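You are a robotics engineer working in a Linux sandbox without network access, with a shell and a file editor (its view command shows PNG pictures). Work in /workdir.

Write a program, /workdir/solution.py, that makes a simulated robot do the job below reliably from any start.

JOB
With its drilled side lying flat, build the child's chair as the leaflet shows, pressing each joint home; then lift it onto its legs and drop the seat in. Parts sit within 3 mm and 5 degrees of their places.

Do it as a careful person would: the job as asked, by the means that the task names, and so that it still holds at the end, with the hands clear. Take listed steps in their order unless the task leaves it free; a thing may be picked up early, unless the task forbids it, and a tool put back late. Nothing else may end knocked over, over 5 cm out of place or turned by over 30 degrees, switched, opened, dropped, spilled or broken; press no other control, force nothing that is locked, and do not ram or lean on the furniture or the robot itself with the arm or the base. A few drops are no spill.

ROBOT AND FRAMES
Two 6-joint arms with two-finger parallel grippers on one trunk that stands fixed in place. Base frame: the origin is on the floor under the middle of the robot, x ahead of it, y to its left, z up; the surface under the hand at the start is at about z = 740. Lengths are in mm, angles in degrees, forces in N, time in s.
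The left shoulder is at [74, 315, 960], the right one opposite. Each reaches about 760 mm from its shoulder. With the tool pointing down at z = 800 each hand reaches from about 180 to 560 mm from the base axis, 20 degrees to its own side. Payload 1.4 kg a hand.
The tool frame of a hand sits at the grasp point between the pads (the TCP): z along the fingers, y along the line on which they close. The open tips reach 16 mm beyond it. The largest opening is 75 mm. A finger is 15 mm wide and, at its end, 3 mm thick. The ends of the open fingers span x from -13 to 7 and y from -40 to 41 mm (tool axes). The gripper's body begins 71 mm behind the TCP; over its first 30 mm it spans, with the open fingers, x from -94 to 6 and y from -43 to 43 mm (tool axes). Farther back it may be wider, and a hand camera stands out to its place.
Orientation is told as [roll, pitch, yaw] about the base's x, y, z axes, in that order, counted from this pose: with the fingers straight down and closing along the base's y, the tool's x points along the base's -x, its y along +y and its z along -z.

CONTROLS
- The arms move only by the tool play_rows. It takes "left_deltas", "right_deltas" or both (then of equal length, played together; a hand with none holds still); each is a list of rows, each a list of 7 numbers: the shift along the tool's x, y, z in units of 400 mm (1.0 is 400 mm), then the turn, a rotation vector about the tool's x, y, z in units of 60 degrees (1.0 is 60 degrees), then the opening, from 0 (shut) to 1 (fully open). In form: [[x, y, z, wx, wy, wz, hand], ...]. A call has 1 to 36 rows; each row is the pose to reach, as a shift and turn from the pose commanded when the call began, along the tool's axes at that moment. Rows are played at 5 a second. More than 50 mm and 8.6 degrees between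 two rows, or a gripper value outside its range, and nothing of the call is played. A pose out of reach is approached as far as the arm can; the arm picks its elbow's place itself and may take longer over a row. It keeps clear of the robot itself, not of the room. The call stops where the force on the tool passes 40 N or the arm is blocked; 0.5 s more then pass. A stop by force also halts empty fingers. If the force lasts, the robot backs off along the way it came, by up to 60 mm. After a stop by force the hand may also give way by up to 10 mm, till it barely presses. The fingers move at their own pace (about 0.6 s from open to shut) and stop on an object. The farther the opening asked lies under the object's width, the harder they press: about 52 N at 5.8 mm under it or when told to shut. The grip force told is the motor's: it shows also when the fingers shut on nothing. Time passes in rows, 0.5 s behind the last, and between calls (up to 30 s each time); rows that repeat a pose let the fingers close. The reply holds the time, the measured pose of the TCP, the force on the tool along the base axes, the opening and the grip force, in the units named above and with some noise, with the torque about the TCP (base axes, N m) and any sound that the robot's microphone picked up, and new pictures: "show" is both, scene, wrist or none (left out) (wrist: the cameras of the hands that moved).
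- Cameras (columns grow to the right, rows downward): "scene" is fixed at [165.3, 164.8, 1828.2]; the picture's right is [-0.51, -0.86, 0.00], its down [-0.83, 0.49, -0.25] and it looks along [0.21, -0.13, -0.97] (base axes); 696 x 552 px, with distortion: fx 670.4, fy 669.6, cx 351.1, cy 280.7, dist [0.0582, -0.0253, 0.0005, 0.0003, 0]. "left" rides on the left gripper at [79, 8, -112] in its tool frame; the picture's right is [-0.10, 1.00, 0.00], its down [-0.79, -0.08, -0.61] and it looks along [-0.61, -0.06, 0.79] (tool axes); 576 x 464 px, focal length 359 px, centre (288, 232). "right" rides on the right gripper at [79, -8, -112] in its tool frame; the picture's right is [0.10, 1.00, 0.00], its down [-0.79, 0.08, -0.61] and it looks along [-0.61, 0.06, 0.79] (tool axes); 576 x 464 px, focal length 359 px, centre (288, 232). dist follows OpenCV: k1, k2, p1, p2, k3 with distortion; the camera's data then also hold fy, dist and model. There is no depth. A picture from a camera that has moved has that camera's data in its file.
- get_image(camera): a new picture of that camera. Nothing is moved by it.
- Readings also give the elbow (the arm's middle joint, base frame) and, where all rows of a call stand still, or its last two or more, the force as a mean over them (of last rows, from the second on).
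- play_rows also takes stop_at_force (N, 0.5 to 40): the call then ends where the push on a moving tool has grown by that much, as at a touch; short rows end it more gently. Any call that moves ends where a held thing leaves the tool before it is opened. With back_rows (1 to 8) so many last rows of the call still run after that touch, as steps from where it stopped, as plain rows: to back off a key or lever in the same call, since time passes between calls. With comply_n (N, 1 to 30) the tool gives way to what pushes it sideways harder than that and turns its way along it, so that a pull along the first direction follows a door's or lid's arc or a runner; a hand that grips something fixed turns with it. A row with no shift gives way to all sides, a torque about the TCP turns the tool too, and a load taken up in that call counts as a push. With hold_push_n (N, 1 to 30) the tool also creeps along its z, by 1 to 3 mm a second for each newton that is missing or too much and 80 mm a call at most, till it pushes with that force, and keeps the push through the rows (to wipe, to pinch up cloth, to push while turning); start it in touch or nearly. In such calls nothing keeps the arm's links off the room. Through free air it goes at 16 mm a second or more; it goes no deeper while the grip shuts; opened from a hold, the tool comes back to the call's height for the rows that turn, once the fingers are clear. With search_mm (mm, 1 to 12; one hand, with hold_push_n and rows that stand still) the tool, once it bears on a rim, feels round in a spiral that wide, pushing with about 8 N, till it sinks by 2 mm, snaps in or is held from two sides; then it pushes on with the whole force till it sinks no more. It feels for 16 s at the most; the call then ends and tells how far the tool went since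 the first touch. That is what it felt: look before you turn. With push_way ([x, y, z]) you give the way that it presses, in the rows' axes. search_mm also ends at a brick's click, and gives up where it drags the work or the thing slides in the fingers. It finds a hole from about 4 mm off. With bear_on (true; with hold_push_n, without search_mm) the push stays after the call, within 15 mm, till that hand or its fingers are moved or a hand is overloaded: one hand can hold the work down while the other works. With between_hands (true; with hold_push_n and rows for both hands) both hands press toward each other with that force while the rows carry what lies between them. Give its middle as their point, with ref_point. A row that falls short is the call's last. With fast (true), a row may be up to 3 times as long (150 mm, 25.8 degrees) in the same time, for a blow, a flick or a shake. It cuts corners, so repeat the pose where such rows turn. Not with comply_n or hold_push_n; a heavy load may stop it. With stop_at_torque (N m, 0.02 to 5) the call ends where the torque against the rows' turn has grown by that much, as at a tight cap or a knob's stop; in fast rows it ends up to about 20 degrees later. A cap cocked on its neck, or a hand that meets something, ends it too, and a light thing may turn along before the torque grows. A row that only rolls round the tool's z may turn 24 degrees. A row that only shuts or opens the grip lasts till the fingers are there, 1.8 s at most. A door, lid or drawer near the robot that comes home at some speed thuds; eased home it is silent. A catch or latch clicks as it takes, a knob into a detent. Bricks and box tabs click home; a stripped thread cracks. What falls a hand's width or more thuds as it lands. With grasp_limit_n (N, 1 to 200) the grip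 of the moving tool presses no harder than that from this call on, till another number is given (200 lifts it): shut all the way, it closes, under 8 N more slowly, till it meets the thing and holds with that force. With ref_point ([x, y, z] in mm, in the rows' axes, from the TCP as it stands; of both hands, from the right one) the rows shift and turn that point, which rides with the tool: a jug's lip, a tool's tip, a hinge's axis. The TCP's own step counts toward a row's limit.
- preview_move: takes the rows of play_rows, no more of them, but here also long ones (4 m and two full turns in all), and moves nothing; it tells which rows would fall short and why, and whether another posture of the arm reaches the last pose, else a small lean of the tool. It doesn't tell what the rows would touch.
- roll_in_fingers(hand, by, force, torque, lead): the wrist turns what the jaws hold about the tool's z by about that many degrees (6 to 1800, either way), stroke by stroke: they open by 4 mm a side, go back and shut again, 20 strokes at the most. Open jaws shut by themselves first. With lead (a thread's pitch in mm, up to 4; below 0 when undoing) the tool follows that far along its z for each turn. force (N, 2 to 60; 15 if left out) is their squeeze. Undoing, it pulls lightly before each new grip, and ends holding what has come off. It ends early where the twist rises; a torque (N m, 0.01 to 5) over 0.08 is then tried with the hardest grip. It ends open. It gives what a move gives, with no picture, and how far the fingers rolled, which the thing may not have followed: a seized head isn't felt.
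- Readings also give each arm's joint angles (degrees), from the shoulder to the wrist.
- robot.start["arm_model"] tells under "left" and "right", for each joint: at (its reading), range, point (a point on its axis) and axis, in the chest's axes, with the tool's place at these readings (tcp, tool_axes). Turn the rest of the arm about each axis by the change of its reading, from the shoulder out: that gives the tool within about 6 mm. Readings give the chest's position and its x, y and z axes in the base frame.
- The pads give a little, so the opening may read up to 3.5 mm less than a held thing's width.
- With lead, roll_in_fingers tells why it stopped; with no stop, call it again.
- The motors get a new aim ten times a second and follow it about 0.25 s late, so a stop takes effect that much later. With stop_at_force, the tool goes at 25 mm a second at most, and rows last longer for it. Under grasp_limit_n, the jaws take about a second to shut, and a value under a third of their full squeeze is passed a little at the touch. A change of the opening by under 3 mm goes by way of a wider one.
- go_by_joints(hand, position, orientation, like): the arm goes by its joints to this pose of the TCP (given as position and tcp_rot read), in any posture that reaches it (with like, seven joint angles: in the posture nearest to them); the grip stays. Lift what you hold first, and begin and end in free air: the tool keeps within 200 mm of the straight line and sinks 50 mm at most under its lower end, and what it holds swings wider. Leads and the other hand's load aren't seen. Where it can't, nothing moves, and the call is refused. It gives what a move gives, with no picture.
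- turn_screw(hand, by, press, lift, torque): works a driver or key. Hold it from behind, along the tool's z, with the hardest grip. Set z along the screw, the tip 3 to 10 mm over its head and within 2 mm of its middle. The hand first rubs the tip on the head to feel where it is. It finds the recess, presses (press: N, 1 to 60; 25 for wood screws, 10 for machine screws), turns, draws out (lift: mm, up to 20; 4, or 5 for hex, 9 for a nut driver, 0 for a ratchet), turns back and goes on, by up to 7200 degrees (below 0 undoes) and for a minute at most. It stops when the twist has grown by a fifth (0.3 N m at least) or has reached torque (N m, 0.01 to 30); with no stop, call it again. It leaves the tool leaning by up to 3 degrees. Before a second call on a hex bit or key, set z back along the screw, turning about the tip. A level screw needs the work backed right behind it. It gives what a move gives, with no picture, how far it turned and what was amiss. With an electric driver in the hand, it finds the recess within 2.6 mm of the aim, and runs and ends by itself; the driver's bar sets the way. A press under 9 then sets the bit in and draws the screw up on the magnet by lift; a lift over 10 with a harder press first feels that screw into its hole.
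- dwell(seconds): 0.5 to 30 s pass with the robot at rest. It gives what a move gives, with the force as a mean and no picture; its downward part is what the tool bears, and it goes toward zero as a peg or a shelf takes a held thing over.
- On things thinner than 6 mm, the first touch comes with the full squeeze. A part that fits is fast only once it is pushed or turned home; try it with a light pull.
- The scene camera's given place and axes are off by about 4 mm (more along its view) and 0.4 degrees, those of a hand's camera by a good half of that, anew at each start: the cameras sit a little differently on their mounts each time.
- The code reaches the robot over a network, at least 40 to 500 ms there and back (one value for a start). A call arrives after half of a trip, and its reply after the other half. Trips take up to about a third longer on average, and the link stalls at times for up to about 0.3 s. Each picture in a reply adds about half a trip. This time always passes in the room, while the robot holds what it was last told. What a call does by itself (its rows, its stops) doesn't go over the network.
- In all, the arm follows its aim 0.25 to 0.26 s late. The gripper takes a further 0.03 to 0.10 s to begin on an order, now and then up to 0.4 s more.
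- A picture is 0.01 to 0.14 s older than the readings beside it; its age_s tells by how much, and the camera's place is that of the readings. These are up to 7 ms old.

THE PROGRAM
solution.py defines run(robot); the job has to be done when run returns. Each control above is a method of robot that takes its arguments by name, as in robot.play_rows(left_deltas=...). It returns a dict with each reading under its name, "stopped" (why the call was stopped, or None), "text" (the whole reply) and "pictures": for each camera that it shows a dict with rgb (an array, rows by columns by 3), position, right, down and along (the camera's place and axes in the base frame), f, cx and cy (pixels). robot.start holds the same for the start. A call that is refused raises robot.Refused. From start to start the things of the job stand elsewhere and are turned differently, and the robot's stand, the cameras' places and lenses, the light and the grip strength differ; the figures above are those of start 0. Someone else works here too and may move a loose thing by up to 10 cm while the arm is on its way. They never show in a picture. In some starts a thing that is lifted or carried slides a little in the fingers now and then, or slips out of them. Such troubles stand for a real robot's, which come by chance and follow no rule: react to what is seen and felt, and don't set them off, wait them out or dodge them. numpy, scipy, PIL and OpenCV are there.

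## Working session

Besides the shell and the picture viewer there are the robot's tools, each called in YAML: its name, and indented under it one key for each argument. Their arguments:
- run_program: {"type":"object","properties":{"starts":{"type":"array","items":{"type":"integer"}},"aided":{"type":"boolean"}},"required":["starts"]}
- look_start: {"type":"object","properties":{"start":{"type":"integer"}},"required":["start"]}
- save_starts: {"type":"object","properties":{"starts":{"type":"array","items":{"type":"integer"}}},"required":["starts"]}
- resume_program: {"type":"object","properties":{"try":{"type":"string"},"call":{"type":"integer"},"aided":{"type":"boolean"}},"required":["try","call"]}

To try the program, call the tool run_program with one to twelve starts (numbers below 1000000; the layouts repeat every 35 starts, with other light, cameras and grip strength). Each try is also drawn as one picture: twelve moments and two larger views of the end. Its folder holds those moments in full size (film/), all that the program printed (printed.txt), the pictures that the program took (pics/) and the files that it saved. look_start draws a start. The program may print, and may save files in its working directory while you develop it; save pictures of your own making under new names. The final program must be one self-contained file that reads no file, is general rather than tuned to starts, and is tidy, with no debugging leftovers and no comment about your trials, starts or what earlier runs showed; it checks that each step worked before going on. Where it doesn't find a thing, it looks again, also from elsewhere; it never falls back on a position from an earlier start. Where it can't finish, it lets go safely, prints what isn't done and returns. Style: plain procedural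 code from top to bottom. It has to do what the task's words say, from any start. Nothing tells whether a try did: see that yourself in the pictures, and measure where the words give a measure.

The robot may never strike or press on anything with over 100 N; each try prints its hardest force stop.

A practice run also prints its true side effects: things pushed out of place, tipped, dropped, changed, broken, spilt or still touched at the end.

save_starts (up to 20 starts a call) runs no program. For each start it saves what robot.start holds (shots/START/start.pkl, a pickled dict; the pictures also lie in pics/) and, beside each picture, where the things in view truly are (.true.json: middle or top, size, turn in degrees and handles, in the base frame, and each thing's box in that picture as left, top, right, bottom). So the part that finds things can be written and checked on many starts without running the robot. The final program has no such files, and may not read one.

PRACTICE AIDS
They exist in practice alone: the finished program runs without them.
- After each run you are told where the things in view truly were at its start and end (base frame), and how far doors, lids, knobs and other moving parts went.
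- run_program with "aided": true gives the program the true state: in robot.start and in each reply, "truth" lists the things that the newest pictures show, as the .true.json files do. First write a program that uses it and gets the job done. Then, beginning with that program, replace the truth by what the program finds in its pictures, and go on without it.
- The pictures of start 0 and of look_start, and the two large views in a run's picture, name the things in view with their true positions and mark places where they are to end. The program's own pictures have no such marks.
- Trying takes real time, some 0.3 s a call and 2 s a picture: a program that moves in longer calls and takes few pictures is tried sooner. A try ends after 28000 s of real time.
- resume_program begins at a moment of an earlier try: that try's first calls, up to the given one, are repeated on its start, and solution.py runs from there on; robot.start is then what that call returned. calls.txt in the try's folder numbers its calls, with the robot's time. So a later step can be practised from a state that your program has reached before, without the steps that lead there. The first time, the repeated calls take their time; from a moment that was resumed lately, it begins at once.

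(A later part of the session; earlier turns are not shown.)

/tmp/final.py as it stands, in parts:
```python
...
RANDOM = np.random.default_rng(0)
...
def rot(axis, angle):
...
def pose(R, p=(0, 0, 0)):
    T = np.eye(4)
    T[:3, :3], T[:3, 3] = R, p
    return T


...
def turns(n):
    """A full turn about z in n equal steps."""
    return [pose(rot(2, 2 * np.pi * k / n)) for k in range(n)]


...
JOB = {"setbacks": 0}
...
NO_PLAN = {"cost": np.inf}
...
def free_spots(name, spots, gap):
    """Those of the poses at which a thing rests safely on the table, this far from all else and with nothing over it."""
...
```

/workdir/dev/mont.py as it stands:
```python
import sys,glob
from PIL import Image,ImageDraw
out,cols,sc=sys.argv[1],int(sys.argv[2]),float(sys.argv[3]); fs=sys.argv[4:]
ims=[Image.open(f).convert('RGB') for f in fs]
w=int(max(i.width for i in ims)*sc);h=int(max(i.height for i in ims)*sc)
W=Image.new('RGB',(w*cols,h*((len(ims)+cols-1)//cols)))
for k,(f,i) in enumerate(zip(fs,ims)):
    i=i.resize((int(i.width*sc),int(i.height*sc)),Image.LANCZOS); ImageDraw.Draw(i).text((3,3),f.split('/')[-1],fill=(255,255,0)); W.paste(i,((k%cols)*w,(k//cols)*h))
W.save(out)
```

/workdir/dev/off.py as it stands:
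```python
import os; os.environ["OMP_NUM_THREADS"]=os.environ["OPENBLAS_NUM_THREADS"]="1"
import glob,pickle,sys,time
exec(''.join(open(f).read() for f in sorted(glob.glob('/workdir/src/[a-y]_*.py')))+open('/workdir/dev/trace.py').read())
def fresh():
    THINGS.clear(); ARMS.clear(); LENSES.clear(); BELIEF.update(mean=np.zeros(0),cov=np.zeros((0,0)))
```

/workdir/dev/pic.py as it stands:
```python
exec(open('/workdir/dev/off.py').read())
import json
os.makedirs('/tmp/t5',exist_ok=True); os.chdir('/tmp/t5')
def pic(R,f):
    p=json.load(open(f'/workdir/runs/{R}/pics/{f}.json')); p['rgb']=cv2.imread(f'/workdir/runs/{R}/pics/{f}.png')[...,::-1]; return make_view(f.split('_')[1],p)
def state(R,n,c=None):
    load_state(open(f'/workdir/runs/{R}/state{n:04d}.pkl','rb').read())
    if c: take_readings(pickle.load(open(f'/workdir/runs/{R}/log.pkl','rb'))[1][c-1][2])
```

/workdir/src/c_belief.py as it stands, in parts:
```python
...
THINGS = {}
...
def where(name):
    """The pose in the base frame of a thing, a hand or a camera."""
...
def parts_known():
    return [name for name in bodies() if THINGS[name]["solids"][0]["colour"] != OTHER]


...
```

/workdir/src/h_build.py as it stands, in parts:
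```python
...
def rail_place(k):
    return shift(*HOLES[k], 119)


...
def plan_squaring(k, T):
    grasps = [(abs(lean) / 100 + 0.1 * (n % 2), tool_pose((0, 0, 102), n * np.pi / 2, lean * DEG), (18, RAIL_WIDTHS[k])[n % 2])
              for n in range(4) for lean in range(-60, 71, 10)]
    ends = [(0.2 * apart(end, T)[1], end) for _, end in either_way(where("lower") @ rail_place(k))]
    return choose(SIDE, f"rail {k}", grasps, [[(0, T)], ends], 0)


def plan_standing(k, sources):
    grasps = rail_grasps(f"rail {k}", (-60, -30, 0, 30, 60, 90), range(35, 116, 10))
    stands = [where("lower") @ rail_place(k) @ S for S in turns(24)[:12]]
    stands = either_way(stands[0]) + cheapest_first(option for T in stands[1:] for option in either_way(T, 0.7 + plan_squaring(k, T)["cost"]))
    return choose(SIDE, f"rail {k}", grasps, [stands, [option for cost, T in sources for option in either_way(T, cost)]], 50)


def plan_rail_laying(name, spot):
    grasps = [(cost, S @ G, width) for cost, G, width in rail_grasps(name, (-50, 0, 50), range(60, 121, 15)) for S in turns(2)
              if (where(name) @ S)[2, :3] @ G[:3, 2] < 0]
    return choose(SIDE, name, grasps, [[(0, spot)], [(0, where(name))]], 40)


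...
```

View /workdir/v/m.png

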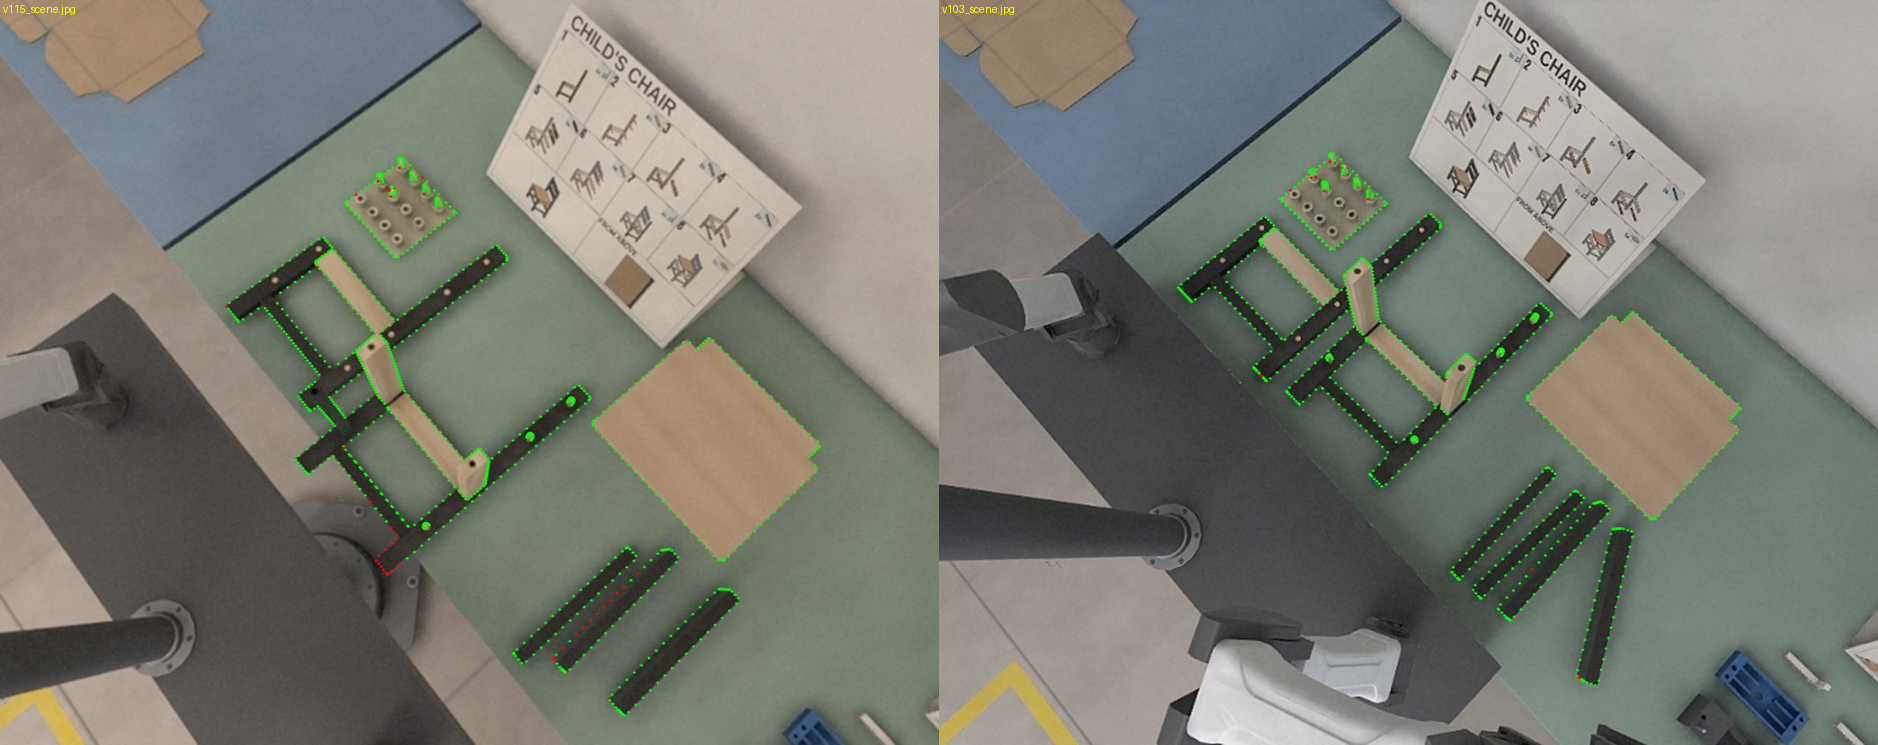

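```bash
cd /workdir && cat > /tmp/d1.py <<'F'
exec(open('/workdir/dev/pic.py').read())
for R,n,k in (('024_start41',205,3),('024_start55',176,2)):
    state(R,n); name=f'rail {k}'; now=where(name)
    print(R,[(m,where(m)[:3,3].round()) for m in parts_known() if not m.startswith('dowel')],JOB['edge'])
    print('fence',[(s['corners'].min(0)[:2].round().tolist(),s['corners'].max(0)[1:].round().tolist()) for s in THINGS['room']['solids']])
    t=time.time()
    spots=[pose(rot(2, yaw) @ now[:3, :3], (x, y, now[2, 3])) for x, y, yaw in RANDOM.uniform((250, -600, -np.pi), (650, 400, np.pi), (4000, 3))]
    spots=list(free_spots(name,spots,18)); print('free',len(spots),time.time()-t)
    print('stay',plan_rail_laying(name,now)['cost'])
    lay=[p for p in (plan_rail_laying(name,s) for s in spots[:150]) if p is not NO_PLAN]; print('lay',len(lay),time.time()-t)
    p=plan_standing(k,[(0,s) for s in spots[:300]]); print('stand',p['cost'],time.time()-t)
    print('square',[round(plan_squaring(k,where('lower')@rail_place(k)@S)['cost'],1) for S in turns(24)[:12]])
F
python3 /tmp/d1.py
```

```text
024_start41 [('seat', array([ 671., -283.,  809.])), ('lower', array([400., -11., 749.])), ('upper', array([464., 254., 749.])), ('tray', array([590., 329., 740.])), ('rail 4', array([ 435., -455.,  764.])), ('rail 5', array([ 413., -366.,  764.])), ('rail 0', array([373.,  85., 868.])), ('rail 1', array([ 372., -107.,  868.])), ('rail 2', array([286.,  86., 868.])), ('rail 3', array([ 376., -327.,  749.]))] 238.0
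fence [([858.0, -620.0], [-560.0, 1000.0]), ([858.0, -560.0], [-420.0, 1000.0]), ([858.0, -420.0], [-280.0, 1000.0]), ([858.0, -280.0], [-140.0, 1000.0]), ([802.0, -140.0], [-120.0, 1000.0]), ([748.0, -120.0], [0.0, 1000.0]), ([746.0, 0.0], [140.0, 1000.0]), ([744.0, 140.0], [280.0, 1000.0]), ([744.0, 280.0], [300.0, 1000.0]), ([858.0, 300.0], [420.0, 1000.0]), ([858.0, 420.0], [520.0, 1000.0]), ([238.0, -900.0], [-628.0, 810.0]), ([238.0, 520.0], [900.0, 810.0])]
free 234 0.9407720565795898
stay inf
lay 0 5.863370418548584
stand 0.5896498331020937 12.818673610687256
square [np.float64(0.1), np.float64(0.2), np.float64(0.2), np.float64(0.3), np.float64(0.3), np.float64(0.4), np.float64(0.5), np.float64(0.5), np.float64(0.4), np.float64(0.4), np.float64(0.3), np.float64(0.2)]
024_start55 [('seat', array([ 574., -332.,  809.])), ('lower', array([410., -28., 749.])), ('upper', array([395., 225., 749.])), ('tray', array([494., 280., 740.])), ('rail 4', array([ 332., -497.,  764.])), ('rail 5', array([ 323., -402.,  764.])), ('rail 0', array([379.,  68., 868.])), ('rail 1', array([ 384., -125.,  868.])), ('rail 2', array([ 315., -362.,  749.])), ('rail 3', array([ 310., -313.,  749.]))] 146.0
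fence [([858.0, -660.0], [-560.0, 1000.0]), ([858.0, -560.0], [-420.0, 1000.0]), ([858.0, -420.0], [-280.0, 1000.0]), ([858.0, -280.0], [-180.0, 1000.0]), ([704.0, -180.0], [-160.0, 1000.0]), ([662.0, -160.0], [-140.0, 1000.0]), ([662.0, -140.0], [-80.0, 1000.0]), ([648.0, -80.0], [0.0, 1000.0]), ([648.0, 0.0], [140.0, 1000.0]), ([650.0, 140.0], [260.0, 1000.0]), ([858.0, 260.0], [280.0, 1000.0]), ([858.0, 280.0], [420.0, 1000.0]), ([858.0, 420.0], [460.0, 1000.0]), ([146.0, -900.0], [-676.0, 810.0]), ([146.0, 474.0], [900.0, 810.0])]
free 138 1.0399024486541748
stay inf
lay 0 5.364093542098999
stand 1.0107755256736017 11.272974252700806
square [np.float64(0.4), np.float64(0.5), np.float64(0.6), np.float64(0.6), np.float64(0.7), np.float64(0.6), np.float64(0.7), np.float64(0.7), np.float64(0.7), np.float64(0.4), np.float64(0.5), np.float64(0.4)]
```

```bash
cd /workdir && grep -v -E "cand" runs/024_start37/notes.txt | sed -n '/STEP stand_up/,$p' | cut -c1-230 | head -120
```

```text
[1459s c441] STEP stand_up ()
[1459s c441] way? plan left 1.62 [-0.85  0.   -0.53] [-30.  96. 119.] [ -6.01  13.72  97.16  73.66 -32.58 -97.68] [-16.64  43.2   92.49  76.52  51.76 -53.16]
[1459s c441] way? plan left 4.27 [ 0.   -0.53 -0.85] [-28. -34. 238.] [-68.63  50.06  94.52 -47.35 -82.32  81.42] [-41.62  23.63  67.13  66.43  23.24  41.7 ]
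[1459s c441] plan lower left 0.32 [ 0.   -0.53 -0.85] [-28. -34. 238.] [-41.  26.  73.  49.  -1.  -3.] [-42.  22.  78.  57.  23.  42.]
[1498s c443]   view 214 left 5 
[1502s c444] ease left [-0.77  0.47  0.48] [-0.14 -0.2   0.16  0.03 -0.13 -0.09] bias [ 0.01  0.03 -0.22  0.17  0.13 -0.02] F [-0.3  0.6 -0.6]
[1502s c444]   view 215 left 5 
[1502s c444] doubt [0.18 0.27 0.34]
[1505s c445] ease left [-1.04  0.27  1.75] [-0.13 -0.28  0.04  0.22  0.19  0.17] bias [ 0.03  0.07 -0.23  0.14  0.11 -0.04] F [-7.1  5.3 -4.1]
[1507s c446] grasped lower 35.6 |lower T[385, 17, 749] y-89 t0 d[0.8 1.8 0. ]
[1511s c447]   view 216 left 5 
[1511s c447] lifted |lower T[386, 14, 789] y-89 t0 d[-0.   1.2  0.5] [ 357.67  -16.22 1029.8 ] [ -6.    4.1 -11.7] (array([ 63.95,  19.25, 102.4 ]), np.float64(9.217781856))
[1519s c448]   view 217 left 5 
[1519s c448] hover [-2.4  -6.21 44.25 -1.26  0.17 -0.68] |lower T[413, 24, 793] y-39 t1 d[1.3 1.6 0.3]
[1523s c449] ease left [ 2.57 -1.4   6.34] [ 0.17 -0.27 -0.57 -0.23  0.05  0.04] bias [-0.09  0.27  0.17  0.3   0.07 -0.07] F [ 2.8 -1.1 -5.9]
[1526s c450] ease left [-0.42 -1.13  2.13] [-0.22 -0.32  0.17 -0.25  0.02  0.07] bias [-0.09  0.27  0.17  0.3   0.07 -0.07] F [-1.1  1.6 -9.2]
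[1526s c450] down [-1.09 -2.43  1.86 -0.47  0.01 -0.22] |lower T[409, 27, 750] y-39 t0 d[3.1 2.  0.9]
[1530s c451] ease left [-0.41  0.37 -2.09] [-0.07  0.13  0.19 -0.02 -0.01 -0.02] bias [ 0.03  0.07 -0.23  0.14  0.11 -0.04] F [ 1.5 -1.5  0.9]
[1535s c453]   view 218 left 6 
[1535s c453] way? plan left 1.64 [-0.85  0.   -0.53] [-30.  96. 119.] [ -6.04  13.71  97.16  73.67 -32.56 -97.72] [-16.82  43.35  92.22  76.82  51.71 -52.93]
[1535s c453] plan lower left 1.64 [-0.85  0.   -0.53] [-30.  96. 119.] [ -6.  15. 104.  65. -33. -98.] [-17.  48.  94.  71.  52. -53.]
[1557s c454]   view 219 left 4 
[1561s c455] ease left [ 0.42 -0.16  0.87] [-0.03 -0.05 -0.    0.07  0.23 -0.11] bias [ 0.04  0.09 -0.23  0.11  0.04 -0.01] F [-2.8  0.8  0.4]
[1561s c455]   view 220 left 4 
[1561s c455] doubt [0.15 0.18 0.27]
[1565s c456] ease left [ 1.09  0.41 -0.44] [ 0.03  0.26 -0.24  0.07  0.15  0.32] bias [ 0.03  0.05 -0.19  0.11  0.02 -0.05] F [-1.2  0.   0.9]
[1566s c457] grasped lower 17.3 |lower T[410, 28, 749] y-39 t0 d[-0.3  1.7  0. ]
[1570s c458]   view 221 left 5 lower:0.99 rail 2:0.50
[1570s c458] lifted |lower T[405, 29, 781] y-39 t2 d[2.2 0.9 2.8] [317.12  66.56 905.49] [-0.5  0.9 -8.6] (array([ -10.6 , -129.46,  -17.24]), np.float64(9.217781856))
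[1594s c462]   view 222 left 5 lower:0.94
[1594s c462] hover [39.12 -2.4  -2.99  0.04  1.8  -0.38] |lower T[480, 440, 977] y0 t88 d[2.4 2.  2.1]
[1597s c463] ease left [ 3.34 -0.24  0.97] [-0.12 -0.08 -0.09 -0.54 -0.14 -0.82] bias [ 0.12  0.1  -0.13  0.48  0.12  0.52] F [ 5.8 -1.  -7.3]
[1600s c464] ease left [1.55 0.74 1.99] [ 0.15 -0.35  0.01 -0.3  -0.19 -0.06] bias [ 0.12  0.1  -0.13  0.48  0.12  0.52] F [ 2.3 -0.5 -7.5]
[1600s c464] down [ 3.36 -0.91 -0.9   0.13 -0.1   0.69] |lower T[479, 437, 940] y0 t90 d[1.9 2.9 3.4]
[1605s c465] ease left [-3.42  0.2  -1.94] [0.04 0.28 0.11 0.63 0.03 0.39] bias [ 0.03  0.05 -0.19  0.11  0.02 -0.05] F [ 2.8 -0.1  1.5]
[1609s c467]   view 223 left 5 tray:0.69
[1609s c467] CHECKPOINT chair stands
[1609s c467] chair [477.24 319.29] 179.0 0.83
[1609s c467] CHECKPOINT stand_up
[1609s c467] STEP drop_seat_in ()
[1609s c467] plan seat right 1.42 [ 0.86  0.32 -0.39] [-103.   -35.    -4.5] [-19.  31. 131. -18. -29.  72.] [ 71.  49.  71.   2.  47. 123.] [ 74.  47.  74.   3.  49. 126.]
[1620s c469]   view 224 right 1 
[1623s c470] ease right [-0.27 -0.28  0.43] [ 0.02 -0.18  0.01  0.26 -0.11 -0.24] bias [-0.06 -0.    0.25 -0.41 -0.05 -0.1 ] F [ 0.5 -0.3 -2.2]
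[1623s c470]   view 225 right 1 
[1623s c470] doubt [0.65 0.65 0.25]
[1626s c471] ease right [ 0.66 -1.2   1.34] [ 0.02 -0.31 -0.02  0.25  0.11 -0.12] bias [-0.07  0.04  0.25 -0.44 -0.06 -0.08] F [ 0.3 -0.6  0.9]
[1629s c472] ease right [-0.62 -0.2   0.38] [ 0.09 -0.26  0.21  0.13  0.15 -0.06] bias [-0.08  0.08  0.22 -0.46 -0.09 -0.07] F [ 0.4 -0.8 -3.3]
[1630s c473] grasped seat 8.8 |seat T[585, -278, 808] y-87 t15 d[-8.4 -1.2  1. ]
[1638s c474]   view 226 right 1 seat:1.00
[1638s c474] lifted |seat T[584, -282, 927] y-88 t17 d[ 4.2 -2.5 13.1] [ 488.31 -318.41  966.63] [ 0.9  0.5 -4.3] (array([ 8.28, -1.47, 84.42]), np.float64(3.1324968))
[1654s c476]   view 227 right 9 seat:0.98 tray:0.57 rail 1:0.57
[1662s c477]   view 228 left 5 seat:0.99
[1666s c478] ease right [ 0.13  0.89 -2.22] [-0.11  0.23 -0.17  0.46 -0.31  0.29] bias [ 0.   -0.09  0.34 -0.78  0.13 -0.28] F [-1.2 -7.5 -0.9]
[1666s c478]   view 229 right 9 seat:1.00 tray:0.60
[1666s c479]   view 230 left 5 seat:0.95
[1666s c479] look [-3.5  -3.75  0.92 -4.28 -3.37  0.92] [0.72 0.32 0.27] |seat T[445, 317, 950] y-91 t1 d[ 0.6  1.7 11.7] |lower T[477, 437, 940] y-1 t90 d[2.5 1.4 0. ]
[1669s c480] ease right [ 0.89 -1.82 -0.65] [-0.05 -0.08  0.47 -0.42  0.08  0.03] bias [ 0.04 -0.03  0.01 -0.49  0.08 -0.3 ] F [ 0.5  0.6 -0.9]
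[1669s c480]   view 231 right 9 seat:1.00 tray:0.52
[1669s c481]   view 232 left 5 seat:0.97
[1669s c481] look [-0.77  0.21  1.33 -0.5   0.05  1.33] [0.61 0.27 0.23] |seat T[440, 318, 953] y-91 t0 d[ 1.9  0.7 11.4] |lower T[477, 437, 940] y-1 t90 d[2.6 1.4 0. ]
[1672s c482] ease right [1.37 0.54 1.11] [-0.22  0.16 -0.36 -0.07 -0.14 -0.18] bias [ 0.19 -0.14  0.26 -0.44  0.18 -0.17] F [ 0.   6.1 -4.3]
[1672s c482]   view 233 right 9 seat:1.00 tray:0.56
[1672s c483]   view 234 left 5 seat:1.00
[1672s c483] look [ 0.52 -0.64 -0.48  0.37 -0.74 -0.48] [0.55 0.24 0.21] |seat T[441, 319, 954] y-91 t0 d[ 1.8  1.4 11.3] |lower T[477, 437, 940] y-1 t90 d[2.6 1.5 0. ]
[1672s c483] CHECKPOINT seat lined up
[1676s c484] ease right [-4.99  2.72  0.38] [ 0.34 -0.25  0.1   0.59 -0.39  0.15] bias [ 0.19 -0.14  0.26 -0.44  0.18 -0.17] F [-0.9 -0.4 -3.5]
[1679s c485] ease right [-10.55   6.9   -0.92] [ 0.74 -0.04  0.21  0.   -1.28  0.04] bias [-0.32 -0.12  0.12 -0.44  1.08 -0.2 ] F [-0.8  3.3 -3.2]
[1679s c485]   view 235 right 10 seat:1.00 tray:0.53
[1679s c486]   view 236 left 5 seat:0.97
[1679s c486] look [ -1.89  10.72 -17.29  -2.48  25.57 -16.78  -1.8   17.7   -3.97] [0.52 0.23 0.19] |seat T[457, 331, 947] y-88 t0 d[ 1.3  1.1 11. ] |lower T[485, 439, 940] y-2 t90 d[ 1.5  1.7 -0. ]
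[1683s c487] ease right [-5.63  7.23  0.06] [ 0.37  0.29 -0.75  0.7  -1.35 -0.02] bias [-0.58 -0.32  0.64 -0.93  2.02 -0.18] F [-3.3 -3.8 -2. ]
[1683s c487]   view 237 right 10 seat:0.98 lower:0.36 upper:0.54 tray:0.69 rail 4:0.29 rail 5:0.07 rail 0:0.12 rail 2:0.10 rail 3:0.25
[1683s c488]   view 238 left 5 seat:0.85 lower:0.19 rail 4:0.58
[1683s c488] look [ -0.41   4.71 -14.31  -1.69  11.39 -14.2   -0.73   7.96  -8.39] [0.57 0.28 0.23] |seat T[467, 332, 948] y-90 t0 d[ 1.1  1.2 11.1] |lower T[499, 442, 940] y-5 t90 d[-12.7  -1.3  -0.1]
[1687s c489] ease right [-4.28  1.14 -1.25] [ 0.23 -0.38  0.84 -0.01 -0.63  0.3 ] bias [-0.74 -0.05  0.05 -0.93  2.46 -0.39] F [-3.7 -6.7 -1.8]
[1687s c489]   view 239 right 9 seat:1.00 upper:0.47 rail 4:0.26 rail 5:0.07 rail 0:0.06 rail 1:0.65 rail 2:0.11 rail 3:0.19
[1687s c490]   view 240 left 5 seat:0.89 lower:0.22 rail 4:0.50
[1687s c490] look [-1.64  3.57 -5.39 -1.83  7.45 -5.35 -1.08  5.48 -1.96] [0.58 0.31 0.24] |seat T[469, 324, 948] y-91 t0 d[ 1.3  1.6 10.5] |lower T[503, 443, 940] y-6 t90 d[-16.7  -2.3  -0.1]
[1690s c491] ease right [ 1.78 -2.16  1.98] [-0.18 -0.18  0.18 -0.31  0.41 -0.08] bias [-0.61  0.07 -0.07 -0.71  2.18 -0.33] F [-3.1 -5.1  0. ]
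[1690s c491]   view 241 right 8 seat:1.00 upper:0.29 rail 4:0.20 rail 5:0.04 rail 0:0.06 rail 1:0.50 rail 2:0.25
[1690s c492]   view 242 left 5 seat:1.00 lower:0.12 rail 4:0.37 rail 5:0.63
[1690s c492] look [ 1.87 -0.9   3.66  2.66 -2.79  3.67  1.94 -1.86  2.  ] [0.59 0.32 0.24] |seat T[476, 318, 951] y-93 t0 d[ 1.4  1.2 10.9] |lower T[511, 444, 940] y-8 t90 d[-24.7  -3.3  -0.1]
[1694s c493] ease right [ 3.02 -1.79  0.44] [-0.27  0.29 -0.24 -0.53  0.46 -0.16] bias [-0.42 -0.13  0.1  -0.34  1.86 -0.22] F [-0.1  1.8 -1.8]
[1694s c493]   view 243 right 8 seat:1.00 upper:0.30 rail 4:0.23 rail 5:0.04 rail 0:0.06 rail 1:0.58 rail 2:0.22
[1694s c494]   view 244 left 5 seat:0.99 lower:0.12 rail 4:0.37 rail 5:0.63
[1694s c494] look [ 0.38 -2.11  3.87  1.33 -4.47  3.89  0.31 -3.3   1.8 ] [0.59 0.32 0.24] |seat T[478, 318, 949] y-93 t0 d[ 0.9  1.2 11.4] |lower T[511, 444, 940] y-8 t90 d[-24.6  -3.3  -0.1]
[1698s c495] ease right [ 3.02 -0.78 12.3 ] [-0.18 -0.57 -0.71 -0.19  0.69 -0.11] bias [-0.42 -0.13  0.1  -0.34  1.86 -0.22] F [ 1.3  4.5 -3.3]
[1698s c495] seat down [ 0.48 -2.33 16.87  1.4  -0.42 -0.84] |seat T[479, 318, 944] y-93 t1 d[ 1.1  1.5 11.7]
[1698s c495] CHECKPOINT seat down
[1702s c496] ease right [-0.65  0.39 -2.34] [ 0.16 -0.16  0.09  0.93 -0.17 -0.65] bias [-0.08  0.08  0.22 -0.46 -0.09 -0.07] F [ 1.9  6.7 -2. ]
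[1706s c499]   view 245 left 5 
[1706s c499]   view 246 right 8 
[1706s c499] seat left [-14.42  -7.51  13.48  -1.89   2.49   3.56] |seat T[479, 318, 941] y-93 t3 d[-0.7  5.  11.3] |lower T[511, 444, 940] y-8 t90 d[-0.3  2.4 -0.1]
[1712s c500]   view 247 right 10 
[1716s c501] ease right [-1.1   0.87 -1.69] [-0.02  0.12 -0.04  0.09 -0.28  0.01] bias [-0.08  0.08  0.22 -0.46 -0.09 -0.07] F [ 1.8 -0.6 -4.3]
[1718s c502]   view 248 right 9 seat:0.62 rail 4:0.51
[1718s c503]   view 249 scene 6 seat:0.61 rail 1:0.67
[1718s c503] seat pushed True [-5.25 -0.51 -0.69 -0.13 -0.18  1.74] |seat T[479, 318, 941] y-93 t3 d[ 9.9 10.4 -2.9] |lower T[511, 444, 940] y-8 t90 d[ 1.1  1.9 -0.1]
[1722s c504]   view 250 right 9 rail 4:0.51
[1727s c505] ease right [ 1.29 -1.75 -3.94] [-0.33  0.09  0.39 -0.01 -0.29 -0.03] bias [-0.08  0.08  0.22 -0.46 -0.09 -0.07] F [-1.5 -5.2  1. ]
[1729s c506]   view 251 right 9 rail 4:0.51
[1729s c507]   view 252 scene 6 seat:0.60
[1729s c507] seat pushed True [-5.65 -0.1  -0.7  -0.29 -0.15  1.77] |seat T[479, 318, 941] y-93 t3 d[ 9.5 10.7 -2.8] |lower T[511, 444, 940] y-8 t90 d[ 1.   1.7 -0.1]
[1732s c508]   view 253 right 9 seat:0.58 rail 4:0.51
[1736s c509] ease right [-1.02 -0.39 -1.  ] [-0.03 -0.05  0.27 -0.12 -0.04  0.01] bias [-0.08  0.08  0.22 -0.46 -0.09 -0.07] F [ 0.5  0.  -0.3]
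[1738s c510]   view 254 right 9 rail 4:0.51
[1738s c511]   view 255 scene 5 seat:0.52 lower:0.55 rail 2:0.53
[1738s c511] seat pushed True [-1.58  2.47 -3.8  -0.35 -2.65  0.28] |seat T[479, 318, 941] y-93 t3 d[14.  12.8 -5.9] |lower T[511, 444, 940] y-8 t90 d[ 1.2  1.8 -0.1]
[1738s c511] SETBACK drop_seat_in () the seat does not lie in its place
[1738s c511] CHECKPOINT setback
[1742s c512] REVIEW ['lower']
[1757s c515]   view 256 scene 5 seat:0.51 lower:0.58
[1761s c516]   view 257 left 5 seat:0.64 rail 4:0.62 rail 5:0.52 dowel 0:0.13 dowel 1:0.13
[1786s c517]   view 258 left 5 seat:0.32 rail 4:0.61 rail 5:0.50 dowel 0:0.12 dowel 1:0.13
[1821s c518]   view 259 left 7 seat:0.20 rail 2:0.64 dowel 1:0.11 dowel 3:0.20
[1863s c520]   view 260 right 7 seat:0.12
[1868s c521] ease right [-0.11  2.62 -0.46] [-0.06  0.43 -1.19  1.14 -0.02  0.18] bias [0. 0. 0. 0. 0. 0.] F [-0.4 -0.9  0.2]
[1869s c522]   view 261 right 8 rail 4:0.52
[1869s c523]   view 262 scene 5 seat:0.47 rail 4:0.25 rail 2:0.36
[1869s c523] seat pushed False [ 0.04  0.   -4.67 -0.04 -2.28 -0.  ] |seat T[479, 319, 941] y-93 t5 d[15.4  9.  -6.7] |lower T[511, 444, 940] y-8 t90 d[ 1.1  1.7 -0. ]
```

```bash
cd /workdir && grep -v -E "cand" runs/024_start50/notes.txt | sed -n '/STEP stand_up/,/STEP drop_seat/p' | cut -c1-200 | head -120
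```

```text
[1537s c469] STEP stand_up ()
[1537s c469] way? plan right 1.16 [-0.85  0.   -0.53] [-30.  96. 119.] [ 41.15  33.26  71.4   45.35 -11.3  -14.63] [ -8.64  43.28  89.54  47.25 -59.1   92.13]
[1537s c469] way? plan right 5.23 [ 0.    0.64 -0.77] [-28. -34. 238.] [ 58.08  48.57  99.21 -52.51  77.95 -84.26] [ 18.    13.92  82.03  69.73 -38.86 -64.64]
[1537s c469] plan lower right 0.44 [ 0.    0.64 -0.77] [-28. -34. 238.] [ 28.  -8. 116.  39.  22.  31.] [ 18.  13.  91.  61. -39. -65.]
[1572s c470]   view 221 right 3 
[1575s c471] ease right [ 0.43 -0.09 -0.17] [ 0.1   0.18 -0.23  0.13  0.11  0.11] bias [ 0.25 -0.18  0.25 -0.29  0.11  0.06] F [1.5 0.4 0.3]
[1575s c471]   view 222 right 3 
[1575s c471] doubt [0.2  0.41 0.35]
[1578s c472] ease right [ 0.69 -1.13 -0.31] [-0.06  0.13 -0.13  0.19  0.06 -0.22] bias [ 0.26 -0.2   0.26 -0.32  0.11  0.09] F [ 0.4  0.6 -0.7]
[1580s c473] grasped lower 35.6 |lower T[419, -81, 749] y-91 t0 d[ 6.4  1.3 -0.1]
[1584s c474]   view 223 right 5 lower:1.00 tray:0.24 rail 2:0.17
[1584s c474] lifted |lower T[417, -80, 789] y-91 t0 d[7.9 1.9 1.2] [ 396.98 -113.41 1027.74] [-1.   0.3 -9. ] (array([ 74.87, -18.76,  91.66]), np.float64(9.217781856))
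[1605s c477]   view 224 right 4 lower:1.00
[1605s c477] hover [-1.14  2.6  40.35  0.31  0.22  0.11] |lower T[400, -212, 788] y171 t0 d[9.9 0.2 1.4]
[1608s c478] ease right [1.74 0.25 3.25] [-0.19 -0.27 -0.22 -0.31 -0.27 -0.06] bias [ 0.39 -0.01  0.42 -0.1   0.29  0.13] F [ 2.3  1.  -7.1]
[1611s c479] ease right [ 0.99 -0.91  1.31] [-0.15 -0.3   0.17 -0.41 -0.09 -0.24] bias [ 0.39 -0.01  0.42 -0.1   0.29  0.13] F [ 0.1  1.2 -7.6]
[1611s c479] down [-0.2   2.76  1.44  0.4   0.23  0.  ] |lower T[400, -212, 750] y171 t0 d[ 9.9 -0.8  0.4]
[1615s c480] ease right [-1.22 -0.44 -1.42] [ 0.03 -0.01  0.2   0.12 -0.12 -0.08] bias [ 0.26 -0.2   0.26 -0.32  0.11  0.09] F [-1.6  0.9 -0.2]
[1620s c482]   view 225 right 3 
[1620s c482] way? plan right 1.16 [-0.85  0.   -0.53] [-30.  96. 119.] [ 41.15  33.23  71.43  45.35 -11.28 -14.63] [ -8.65  43.26  89.57  47.62 -59.08  91.69]
[1620s c482] plan lower right 1.16 [-0.85  0.   -0.53] [-30.  96. 119.] [ 41.  34.  79.  37. -11. -15.] [ -9.  48.  91.  41. -59.  92.]
[1646s c483]   view 226 right 5 
[1649s c484] ease right [-0.   -0.12  0.13] [ 0.03  0.17 -0.52  0.7   0.27 -0.15] bias [ 0.25 -0.25  0.41 -0.52  0.03  0.13] F [-1.5  1.  -0.1]
[1649s c484]   view 227 right 5 
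[1649s c484] doubt [0.14 0.21 0.27]
[1653s c485] ease right [-0.42 -0.34  0.69] [ 0.02 -0.13 -0.04  0.24  0.07 -0.25] bias [ 0.25 -0.23  0.42 -0.55  0.02  0.17] F [-2.1  1.4 -0.1]
[1654s c486] grasped lower 17.2 |lower T[398, -213, 749] y171 t0 d[ 7.8  0.2 -0. ]
[1659s c487]   view 228 right 4 lower:0.99
[1659s c487] lifted |lower T[400, -210, 782] y170 t2 d[6.3 0.4 2.5] [ 503.14 -198.29  906.77] [-0.4  0.1 -8.9] (array([ -10.96, -129.83,  -16.87]), np.float64(9.217781856))
[1686s c491]   view 229 right 3 lower:0.03 upper:0.30
[1686s c491] NOT SLID lower
[1686s c491] hover [107.   -34.49  -5.26  -4.58  -0.33   8.37] |lower T[597, 87, 965] y-35 t90 d[ 5.   3.4 82. ]
[1693s c492] ease right [35.93  8.11 69.92] [-0.38 -4.49 -2.28 -6.44  4.88 -2.13] bias [ 0.51  2.92  2.01  3.96 -3.39  1.66] F [-2.6 -3.4  0. ]
[1698s c493] ease right [40.67 20.06 85.58] [-0.26 -4.91 -3.02 -8.66  2.97 -2.25] bias [ 0.51  2.92  2.01  3.96 -3.39  1.66] F [-1.6 -1.8 13. ]
[1698s c493] down [129.72 -18.34 -22.84  -0.72 -14.79   8.94] |lower T[605, 112, 965] y-34 t90 d[ -8.2   1.7 104.7]
[1698s c493] SETBACK stand_up () lower does not come down on the table
[1698s c493] CHECKPOINT setback
[1731s c498]   view 230 right 4 seat:0.18 lower:0.08 upper:0.06 rail 0:0.17
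[1731s c498] NOT SLID lower
[1731s c498] hover [-34.47 -26.5   70.39  -8.06  10.41  -1.64] |lower T[402, -144, 811] y123 t16 d[-17.  -30.6   8.4]
[1738s c499] ease right [-13.17   9.85  14.96] [-0.34  1.63  0.37  6.75 -9.71  2.6 ] bias [ 0.75  1.77  1.75 -0.77  3.41 -0.16] F [-2.2  0.  -4. ]
[1742s c500] ease right [-11.05   8.12   1.16] [ 0.51  0.71  0.57  2.93 -2.94  0.13] bias [ 0.75  1.77  1.75 -0.77  3.41 -0.16] F [-0.6 -0.1 -3. ]
[1742s c500] down [-11.48 -21.05   7.5   -4.38   2.75   0.28] |lower T[408, -124, 755] y124 t2 d[-21.2 -74.2   1.5]
[1742s c500] SETBACK stand_up () lower does not come down on the table
[1742s c500] CHECKPOINT setback
[1747s c502]   view 231 right 0 
[1747s c502] hover [ -3.58 -30.03  33.18  -6.89  -0.31  -0.05] |lower T[396, -134, 775] y124 t7 d[-19.3 -70.6   7.1]
[1752s c503] ease right [-13.43   5.64  -7.63] [ 0.34  0.82  1.09  3.09 -0.77  1.22] bias [ 0.51  1.2   0.99 -2.93  3.94 -1.02] F [ 5.3 -3.  -5.6]
[1756s c504] ease right [-6.45  6.07  0.35] [ 0.37  0.44  0.3   1.41 -1.68 -0.44] bias [ 0.51  1.2   0.99 -2.93  3.94 -1.02] F [ 2.7 -1.6 -4.4]
[1756s c504] down [ -7.14 -10.84   2.71  -1.86   1.59   0.69] |lower T[416, -127, 752] y125 t1 d[-19.8 -77.1  -0.3]
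[1759s c505] ease right [ 1.27 -1.63 -4.87] [-0.19  0.38  0.22 -1.25  0.49 -0.45] bias [ 0.25 -0.23  0.42 -0.55  0.02  0.17] F [-4.9  4.  -0.6]
[1763s c507]   view 232 right 0 
[1763s c507] SETBACK stand_up () lower is not where it was
[1763s c507] CHECKPOINT setback
[1767s c508] REVIEW ['lower']
[1772s c510]   view 233 scene 6 lower:0.07 upper:0.07 rail 2:0.17
[1782s c511]   view 234 right 0 
[1798s c512]   view 235 right 4 upper:0.03 rail 0:0.39 rail 2:0.06
[1817s c513]   view 236 right 5 upper:0.09 rail 5:0.04 rail 0:0.42 rail 2:0.08
[1817s c513] way? plan left 2.29 [ 0.   -0.53 -0.85] [-28. -34. 238.] [-43.35  51.14  95.85 -55.5  -70.38  86.82] [-33.05  -2.58  98.56  62.76  26.44  44.24]
[1817s c513] way? plan right 3.23 [ 0.    0.41 -0.91] [-28. -34. 238.] [  2.41  38.52 124.84 -72.58 -82.41 -89.1 ] [23.32  4.18 90.6  65.47 10.76 29.29]
[1817s c513] plan lower right 0.63 [ 0.    0.64 -0.77] [-28. -34. 238.] [ 51.  20.  83.  46. -29. -36.] [ 28.  -8. 116.  39.  21.  30.]
[1851s c514]   view 237 right 4 upper:0.19 rail 2:0.05
[1856s c515] ease right [ 0.35 -1.61 -0.35] [-0.44  0.15 -0.15  0.24 -0.24 -0.33] bias [ 0.12 -0.04  0.04 -0.07  0.07  0.09] F [-0.9  0.7  0.2]
[1856s c515]   view 238 right 0 
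[1856s c515] SETBACK stand_up () lower is not where it was
[1856s c515] CHECKPOINT setback
[1861s c516] REVIEW ['lower']
[1865s c518]   view 239 scene 9 upper:0.08 rail 4:0.08 rail 5:0.08 rail 0:0.67 rail 1:0.10 rail 2:0.11 rail 3:0.45
[1873s c519]   view 240 right 0 
[1891s c520]   view 241 right 9 rail 0:0.07
[1891s c520] found again lower True [ 405.84 -211.12  748.96] [ 435.99 -144.75  749.  ] |lower T[429, -144, 749] y132 t0 d[ 7.  -0.8 -0. ]
[1891s c520] way? plan right 1.33 [ 0.   -0.53 -0.85] [-28. -34. 238.] [  1.33  58.03  82.3  -49.55 -57.34  90.91] [ 31.46  20.86  71.48  65.14 -24.09 -40.32]
[1891s c520] way? plan right 3.68 [-0.99 -0.   -0.14] [-30.  96. 119.] [ 19.79  38.45  62.41  77.51  -8.9  111.33] [ -0.89  25.53 135.61 -59.36 -43.3   -6.5 ]
[1891s c520] plan lower left 0.59 [ 0.    0.64 -0.77] [-28. -34. 238.] [-37.  34.  62.  65.  38.  57.] [-46.  35.  63.  42.   3.  -1.]
[1930s c522]   view 242 left 3 
[1933s c523] ease left [0.02 0.61 0.36] [ 0.03  0.07 -0.26  0.33  0.08  0.03] bias [-0.01 -0.02  0.07 -0.09 -0.02 -0.01] F [ 2.2 -2.8  2.3]
[1933s c523]   view 243 left 3 
[1933s c523] doubt [0.25 0.28 0.22]
[1936s c524] ease left [0.43 0.15 0.84] [-0.02 -0.02 -0.1   0.05 -0.05 -0.07] bias [-0.01 -0.02  0.09 -0.1  -0.02  0.  ] F [ 3.  -2.5  1.2]
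[1938s c525] grasped lower 35.6 |lower T[429, -144, 749] y132 t0 d[ 6.8 -0.8 -0. ]
[1943s c526]   view 244 left 4 lower:1.00
[1943s c526] lifted |lower T[434, -153, 795] y132 t2 d[ 8.1 -3.1  2.3] [ 433.78 -102.18 1033.34] [ -3.8   3.7 -10.8] (array([ 76.28, -19.72,  91.09]), np.float64(9.217781856))
[1951s c527]   view 245 left 4 lower:1.00
[1951s c527] hover [ 4.67  2.7  40.27  0.32 -0.41  0.02] |lower T[356, -70, 788] y78 t0 d[ 7.  -0.7  1.3]
[1955s c528] ease left [-2.52 -1.31  3.53] [ 0.01 -0.43  0.17  0.01  0.83 -0.11] bias [-0.01  0.29 -0.04 -0.11 -0.6   0.08] F [ 3.4 -1.3 -6.1]
[1958s c529] ease left [-0.21 -0.97  1.71] [ 0.02 -0.09 -0.12 -0.08  0.26 -0.26] bias [-0.01  0.29 -0.04 -0.11 -0.6   0.08] F [-1.6  1.2 -9.5]
[1958s c529] down [-0.13  2.46  1.91  0.34  0.02  0.1 ] |lower T[361, -69, 749] y78 t0 d[ 6.8 -2.4  1.9]
[1962s c530] ease left [-0.81  0.89 -1.46] [-0.08 -0.06  0.29  0.1  -0.3   0.23] bias [-0.01 -0.02  0.09 -0.1  -0.02  0.  ] F [ 6.2 -2.3  3.3]
[1966s c532]   view 246 left 3 
[1966s c532] way? plan right 1.18 [ 0.   -0.53 -0.85] [-28. -34. 238.] [  1.4   58.02  82.31 -49.5  -57.31  90.83] [ 31.64  20.74  71.64  65.1  -24.03 -40.3 ]
[1966s c532] plan lower right 1.18 [ 0.   -0.53 -0.85] [-28. -34. 238.] [  1.  64.  81. -54. -57.  91.] [ 32.  20.  82.  56. -24. -40.]
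[1997s c534]   view 247 right 5 
[2001s c535] ease right [ 0.79 -2.44  0.62] [-0.32  0.13 -0.36  0.55 -0.11 -0.13] bias [ 0.09 -0.04  0.1  -0.15  0.03  0.04] F [-2.1 -0.4 -1.4]
[2001s c535]   view 248 right 5 
[2001s c535] doubt [0.15 0.24 0.22]
[2004s c536] ease right [ 1.05 -2.94  0.53] [-0.4  -0.16  0.13  0.14 -0.3  -0.2 ] bias [ 0.15 -0.02  0.08 -0.17  0.07  0.07] F [-4.8 -1.  -3.1]
[2007s c537] ease right [ 0.31 -1.35 -0.69] [-0.08  0.1  -0.03  0.22 -0.02 -0.18] bias [ 0.16 -0.03  0.09 -0.2   0.08  0.09] F [-2.2 -1.9 -0.8]
[2008s c538] grasped lower 35.6 |lower T[361, -68, 749] y78 t0 d[ 6.7 -0.1 -0. ]
[2012s c539]   view 249 right 5 upper:0.67
[2012s c539] lifted |lower T[360, -67, 789] y78 t0 d[5.8 0.7 0.4] [ 400.86  -42.37 1026.63] [-0.6 -0.8 -9.6] (array([ 61.36,  18.95, 101.07]), np.float64(9.217781856))
[2031s c541]   view 250 right 4 
[2031s c541] hover [47.48  0.47 -2.43  0.07  0.67  1.26] |lower T[590, 122, 984] y0 t89 d[ 9.5 -0.6  3.5]
[2035s c542] ease right [-1.42  0.9   9.52] [-0.04 -0.48 -0.28 -1.15 -0.74  1.02] bias [ 0.19  0.31  0.28  0.6   0.59 -0.62] F [ 0.   0.3 -8.6]
[2038s c543] ease right [1.42 0.65 4.16] [ 0.07 -0.14 -0.35 -0.21  0.25  0.37] bias [ 0.19  0.31  0.28  0.6   0.59 -0.62] F [  5.6  -0.4 -10.5]
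[2038s c543] down [ 4.9  -1.74 -0.6  -0.12 -0.23  0.38] |lower T[594, 118, 940] y0 t90 d[7.7 1.6 4.9]
[2042s c544] ease right [-0.34 -0.32 -3.24] [-0.1   0.12  0.07  0.55 -0.09 -0.54] bias [ 0.16 -0.03  0.09 -0.2   0.08  0.09] F [-0.6 -1.5 -0.2]
[2047s c546]   view 251 right 4 
[2047s c546] CHECKPOINT chair stands
[2047s c546] chair [601.38  -1.17] 179.0 0.75
[2047s c546] CHECKPOINT stand_up
[2047s c546] STEP drop_seat_in ()
```

```bash
cd /workdir && cat dev/calls.py; python3 dev/calls.py 024_start50 486 507; R=runs/024_start50; ls $R/film; python3 dev/mont.py v/m.png 3 0.7 $R/v228_right.jpg $R/v229_right.jpg $R/v230_right.jpg $R/v231_right.jpg $R/v232_right.jpg $R/v233_scene.jpg
```

```text
exec(open('/workdir/dev/off.py').read())
np.set_printoptions(precision=1)
def calls(R):
    start,log=pickle.load(open(f'/workdir/runs/{R}/log.pkl','rb'))
    cmd={h:read_pose(start,h) for h in SIDE}
    for n,(k,kw,r) in enumerate(log,1):
        for h in SIDE:
            d=kw.get(h+'_deltas')
            if k=='go_by_joints' and kw['hand']==h: P=[read_pose({h+'_tcp_rot':kw['orientation'],h+'_position':kw['position']},h)]
            elif d: P=[cmd[h]@twist(np.array(x[:6])*spread(400,60)) for x in d]
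            else: continue
            cmd[h]=P[-1]
            yield n,h,P,r
            if r['stopped'] or 'out of reach' in r['text']: cmd[h]=read_pose(r,h)
if len(sys.argv)>3:
    R=sys.argv[1]; a,b=map(int,sys.argv[2:4]); rows=len(sys.argv)>4
    for n,h,P,r in calls(R):
        if a<=n<=b:
            if rows:
                for i,T in enumerate(P): print('      ',i+1,inverse(h,T)/DEG,T[:3,3])
            print(n,round(r['time']),h,len(P),'aim',inverse(h,P[-1])/DEG,'q',inverse(h,read_pose(r,h))/DEG,r[h+'_position'],'lag',np.round(apart(P[-1],read_pose(r,h))/np.array([1,DEG])),'F',r[h+'_force'],r[h+'_ft_torque'],r[h+'_finger_gap'],r[h+'_grip_force'],r['stopped'])
486 1654 right 2 aim [ -8.4  47.3  92.1  40.6 -59.   92. ] q [ -8.7  47.5  91.6  41.5 -59.   91.6] [500.8, -200.3, 870.7] lag [2. 0.] F [-0.3, 0.7, 0.4] [-0.05, 0.04, 0.06] 17.2 49.2 None
487 1659 right 18 aim [ -8.5  40.8  89.4  54.3 -66.7  97.6] q [ -8.6  42.9  90.   48.4 -59.1  92.2] [499.0, -199.6, 908.8] lag [39. 11.] F [-0.4, 0.1, -8.9] [-0.05, -1.1, -0.01] 17.7 50.0 None
488 1669 right 36 aim [ -9.6   9.8  83.2  45.  -35.2  77.1] q [ -9.7  12.8  84.8  48.6 -29.9  74.5] [503.3, -254.0, 1074.7] lag [49.  9.] F [-7.4, 3.1, -13.6] [-0.3, -0.26, -0.11] 17.5 51.0 None
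489 1677 right 36 aim [-13.3  -2.   79.3  58.2 -11.1   5. ] q [-13.5  -0.2  81.3  64.9 -12.7   7.2] [407.5, -340.6, 1102.0] lag [43. 11.] F [0.1, -1.4, -6.2] [0.75, 0.29, -0.01] 17.5 50.3 None
490 1685 right 36 aim [ 41.9  28.2  71.9  36.   -4.3 -15.9] q [ 40.9  27.8  72.2  39.   -3.3 -15.6] [454.8, 39.4, 1000.3] lag [18.  4.] F [0.0, -2.8, 0.7] [-0.02, 0.31, -0.05] 17.5 49.9 None
491 1686 right 1 aim [ 41.9  28.2  71.9  36.   -4.3 -15.9] q [ 40.9  27.8  72.2  39.1  -3.4 -15.7] [454.7, 39.5, 1000.2] lag [18.  4.] F [-1.1, -2.2, -0.3] [-0.01, 0.25, -0.02] 17.5 51.1 None
492 1693 right 13 aim [ 40.9  22.7  87.4  17.3  -8.5 -18.4] q [ 40.3  21.9  87.3  19.5  -7.7 -16.4] [458.4, 50.9, 998.0] lag [10.  3.] F [-2.6, -3.4, 0.0] [0.02, 0.33, -0.25] 17.5 49.9 None
493 1698 right 22 aim [ 41.2  26.9  92.1  17.6 -11.9 -16.9] q [ 40.4  22.5  89.6  13.1  -9.6 -16.5] [462.7, 63.5, 993.8] lag [74. 12.] F [-1.6, -1.8, 13.0] [-0.57, 0.29, -0.34] 17.2 50.4 None
494 1705 right 29 aim [ 40.9  21.2  81.5  14.2  -9.8 -20.6] q [ 40.4  23.6  83.7  21.2 -11.6 -16.9] [456.5, 65.3, 1004.0] lag [66. 13.] F [-4.6, -4.8, -10.5] [0.6, 0.47, -0.05] 17.5 50.5 None
495 1714 right 36 aim [ 38.   21.   76.2  15.1 -48.1  41.7] q [ 37.8  24.3  78.7  21.  -44.6  39.6] [375.1, 117.8, 1079.3] lag [64. 11.] F [3.3, 2.7, -6.5] [-0.07, -0.06, 0.01] 17.2 50.3 None
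496 1722 right 36 aim [ 26.4  25.1  75.5  28.5 -70.8  91.5] q [ 26.3  27.3  76.1  30.  -64.4  84. ] [404.5, 58.2, 1119.6] lag [43.  8.] F [-3.2, -1.1, -9.3] [-0.1, -0.82, 0.02] 17.5 49.9 None
497 1730 right 36 aim [ -6.7  42.5  87.7  63.3 -61.9  98.5] q [ -7.4  42.7  86.6  56.8 -62.5  92.1] [494.5, -187.0, 934.5] lag [16. 13.] F [-1.6, 0.9, -2.0] [0.43, -1.16, -0.27] 17.9 49.9 None
498 1731 right 2 aim [ -6.9  42.6  87.8  63.5 -61.8  98.5] q [ -7.5  42.8  86.6  57.6 -61.8  93.7] [494.0, -188.6, 931.2] lag [15. 11.] F [-1.4, 0.6, -2.5] [0.27, -1.2, -0.29] 17.9 50.3 None
499 1738 right 9 aim [ -6.9  44.4  89.3  60.4 -61.8  98.5] q [ -7.8  44.9  88.2  56.3 -60.7  94.2] [488.9, -190.5, 907.2] lag [13.  9.] F [-2.2, 0.0, -4.0] [0.25, -0.92, -0.3] 17.7 49.7 None
500 1742 right 16 aim [ -6.7  45.4  90.3  52.3 -55.   96.7] q [ -6.9  46.1  89.7  49.1 -54.   91.7] [490.2, -190.8, 873.2] lag [9. 8.] F [-0.6, -0.1, -3.0] [0.29, -0.83, 0.2] 17.7 49.8 None
501 1745 right 9 aim [ -6.2  42.4  88.7  61.6 -58.1  96.9] q [ -6.6  44.1  88.6  55.3 -52.3  92.7] [482.4, -189.5, 887.6] lag [31. 10.] F [2.4, 0.0, -7.0] [-0.3, -1.03, 0.03] 17.7 49.8 None
502 1747 right 7 aim [ -6.7  41.5  87.6  58.8 -55.   96.7] q [ -6.8  43.4  87.7  56.  -51.   92.7] [485.6, -192.9, 892.6] lag [25.  6.] F [0.0, 0.7, -5.8] [0.02, -0.7, 0.1] 17.7 50.4 None
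503 1752 right 9 aim [ -6.7  43.2  89.   55.7 -55.   96.7] q [ -7.1  44.1  89.   52.6 -51.8  92.8] [488.1, -194.2, 884.3] lag [16.  6.] F [5.3, -3.0, -5.6] [0.25, -0.59, 0.16] 17.7 50.0 None
504 1756 right 11 aim [ -6.9  44.8  89.5  50.1 -54.4  95.8] q [ -7.1  45.9  89.4  47.6 -52.7  91.2] [494.9, -193.8, 872.3] lag [12.  6.] F [2.7, -1.6, -4.4] [0.3, -0.67, 0.26] 17.5 50.4 None
505 1759 right 11 aim [ -6.8  45.7  89.8  47.  -52.7  91.3] q [ -7.2  46.3  89.6  46.3 -52.2  90.7] [496.1, -195.5, 867.4] lag [7. 1.] F [-4.9, 4.0, -0.6] [0.0, -0.1, 0.0] 17.5 50.2 None
506 1760 right 2 aim [ -6.8  45.7  89.8  47.  -52.7  91.3] q [ -7.1  46.3  89.4  47.4 -52.2  90.6] [493.9, -194.3, 867.8] lag [5. 1.] F [-0.8, 1.0, -0.5] [-0.03, -0.08, 0.0] 35.4 0.1 None
507 1763 right 8 aim [-12.1  44.9  84.   60.4 -51.6  82.6] q [-12.2  45.5  83.8  60.7 -51.9  82.4] [489.4, -231.3, 896.9] lag [2. 1.] F [2.8, -1.2, -0.8] [0.05, 0.03, 0.0] 35.4 0.1 None
00_0s.png
01_38s.png
02_133s.png
03_218s.png
04_341s.png
05_534s.png
06_803s.png
07_982s.png
08_1212s.png
09_1493s.png
10_1865s.png
11_2143s.png
```

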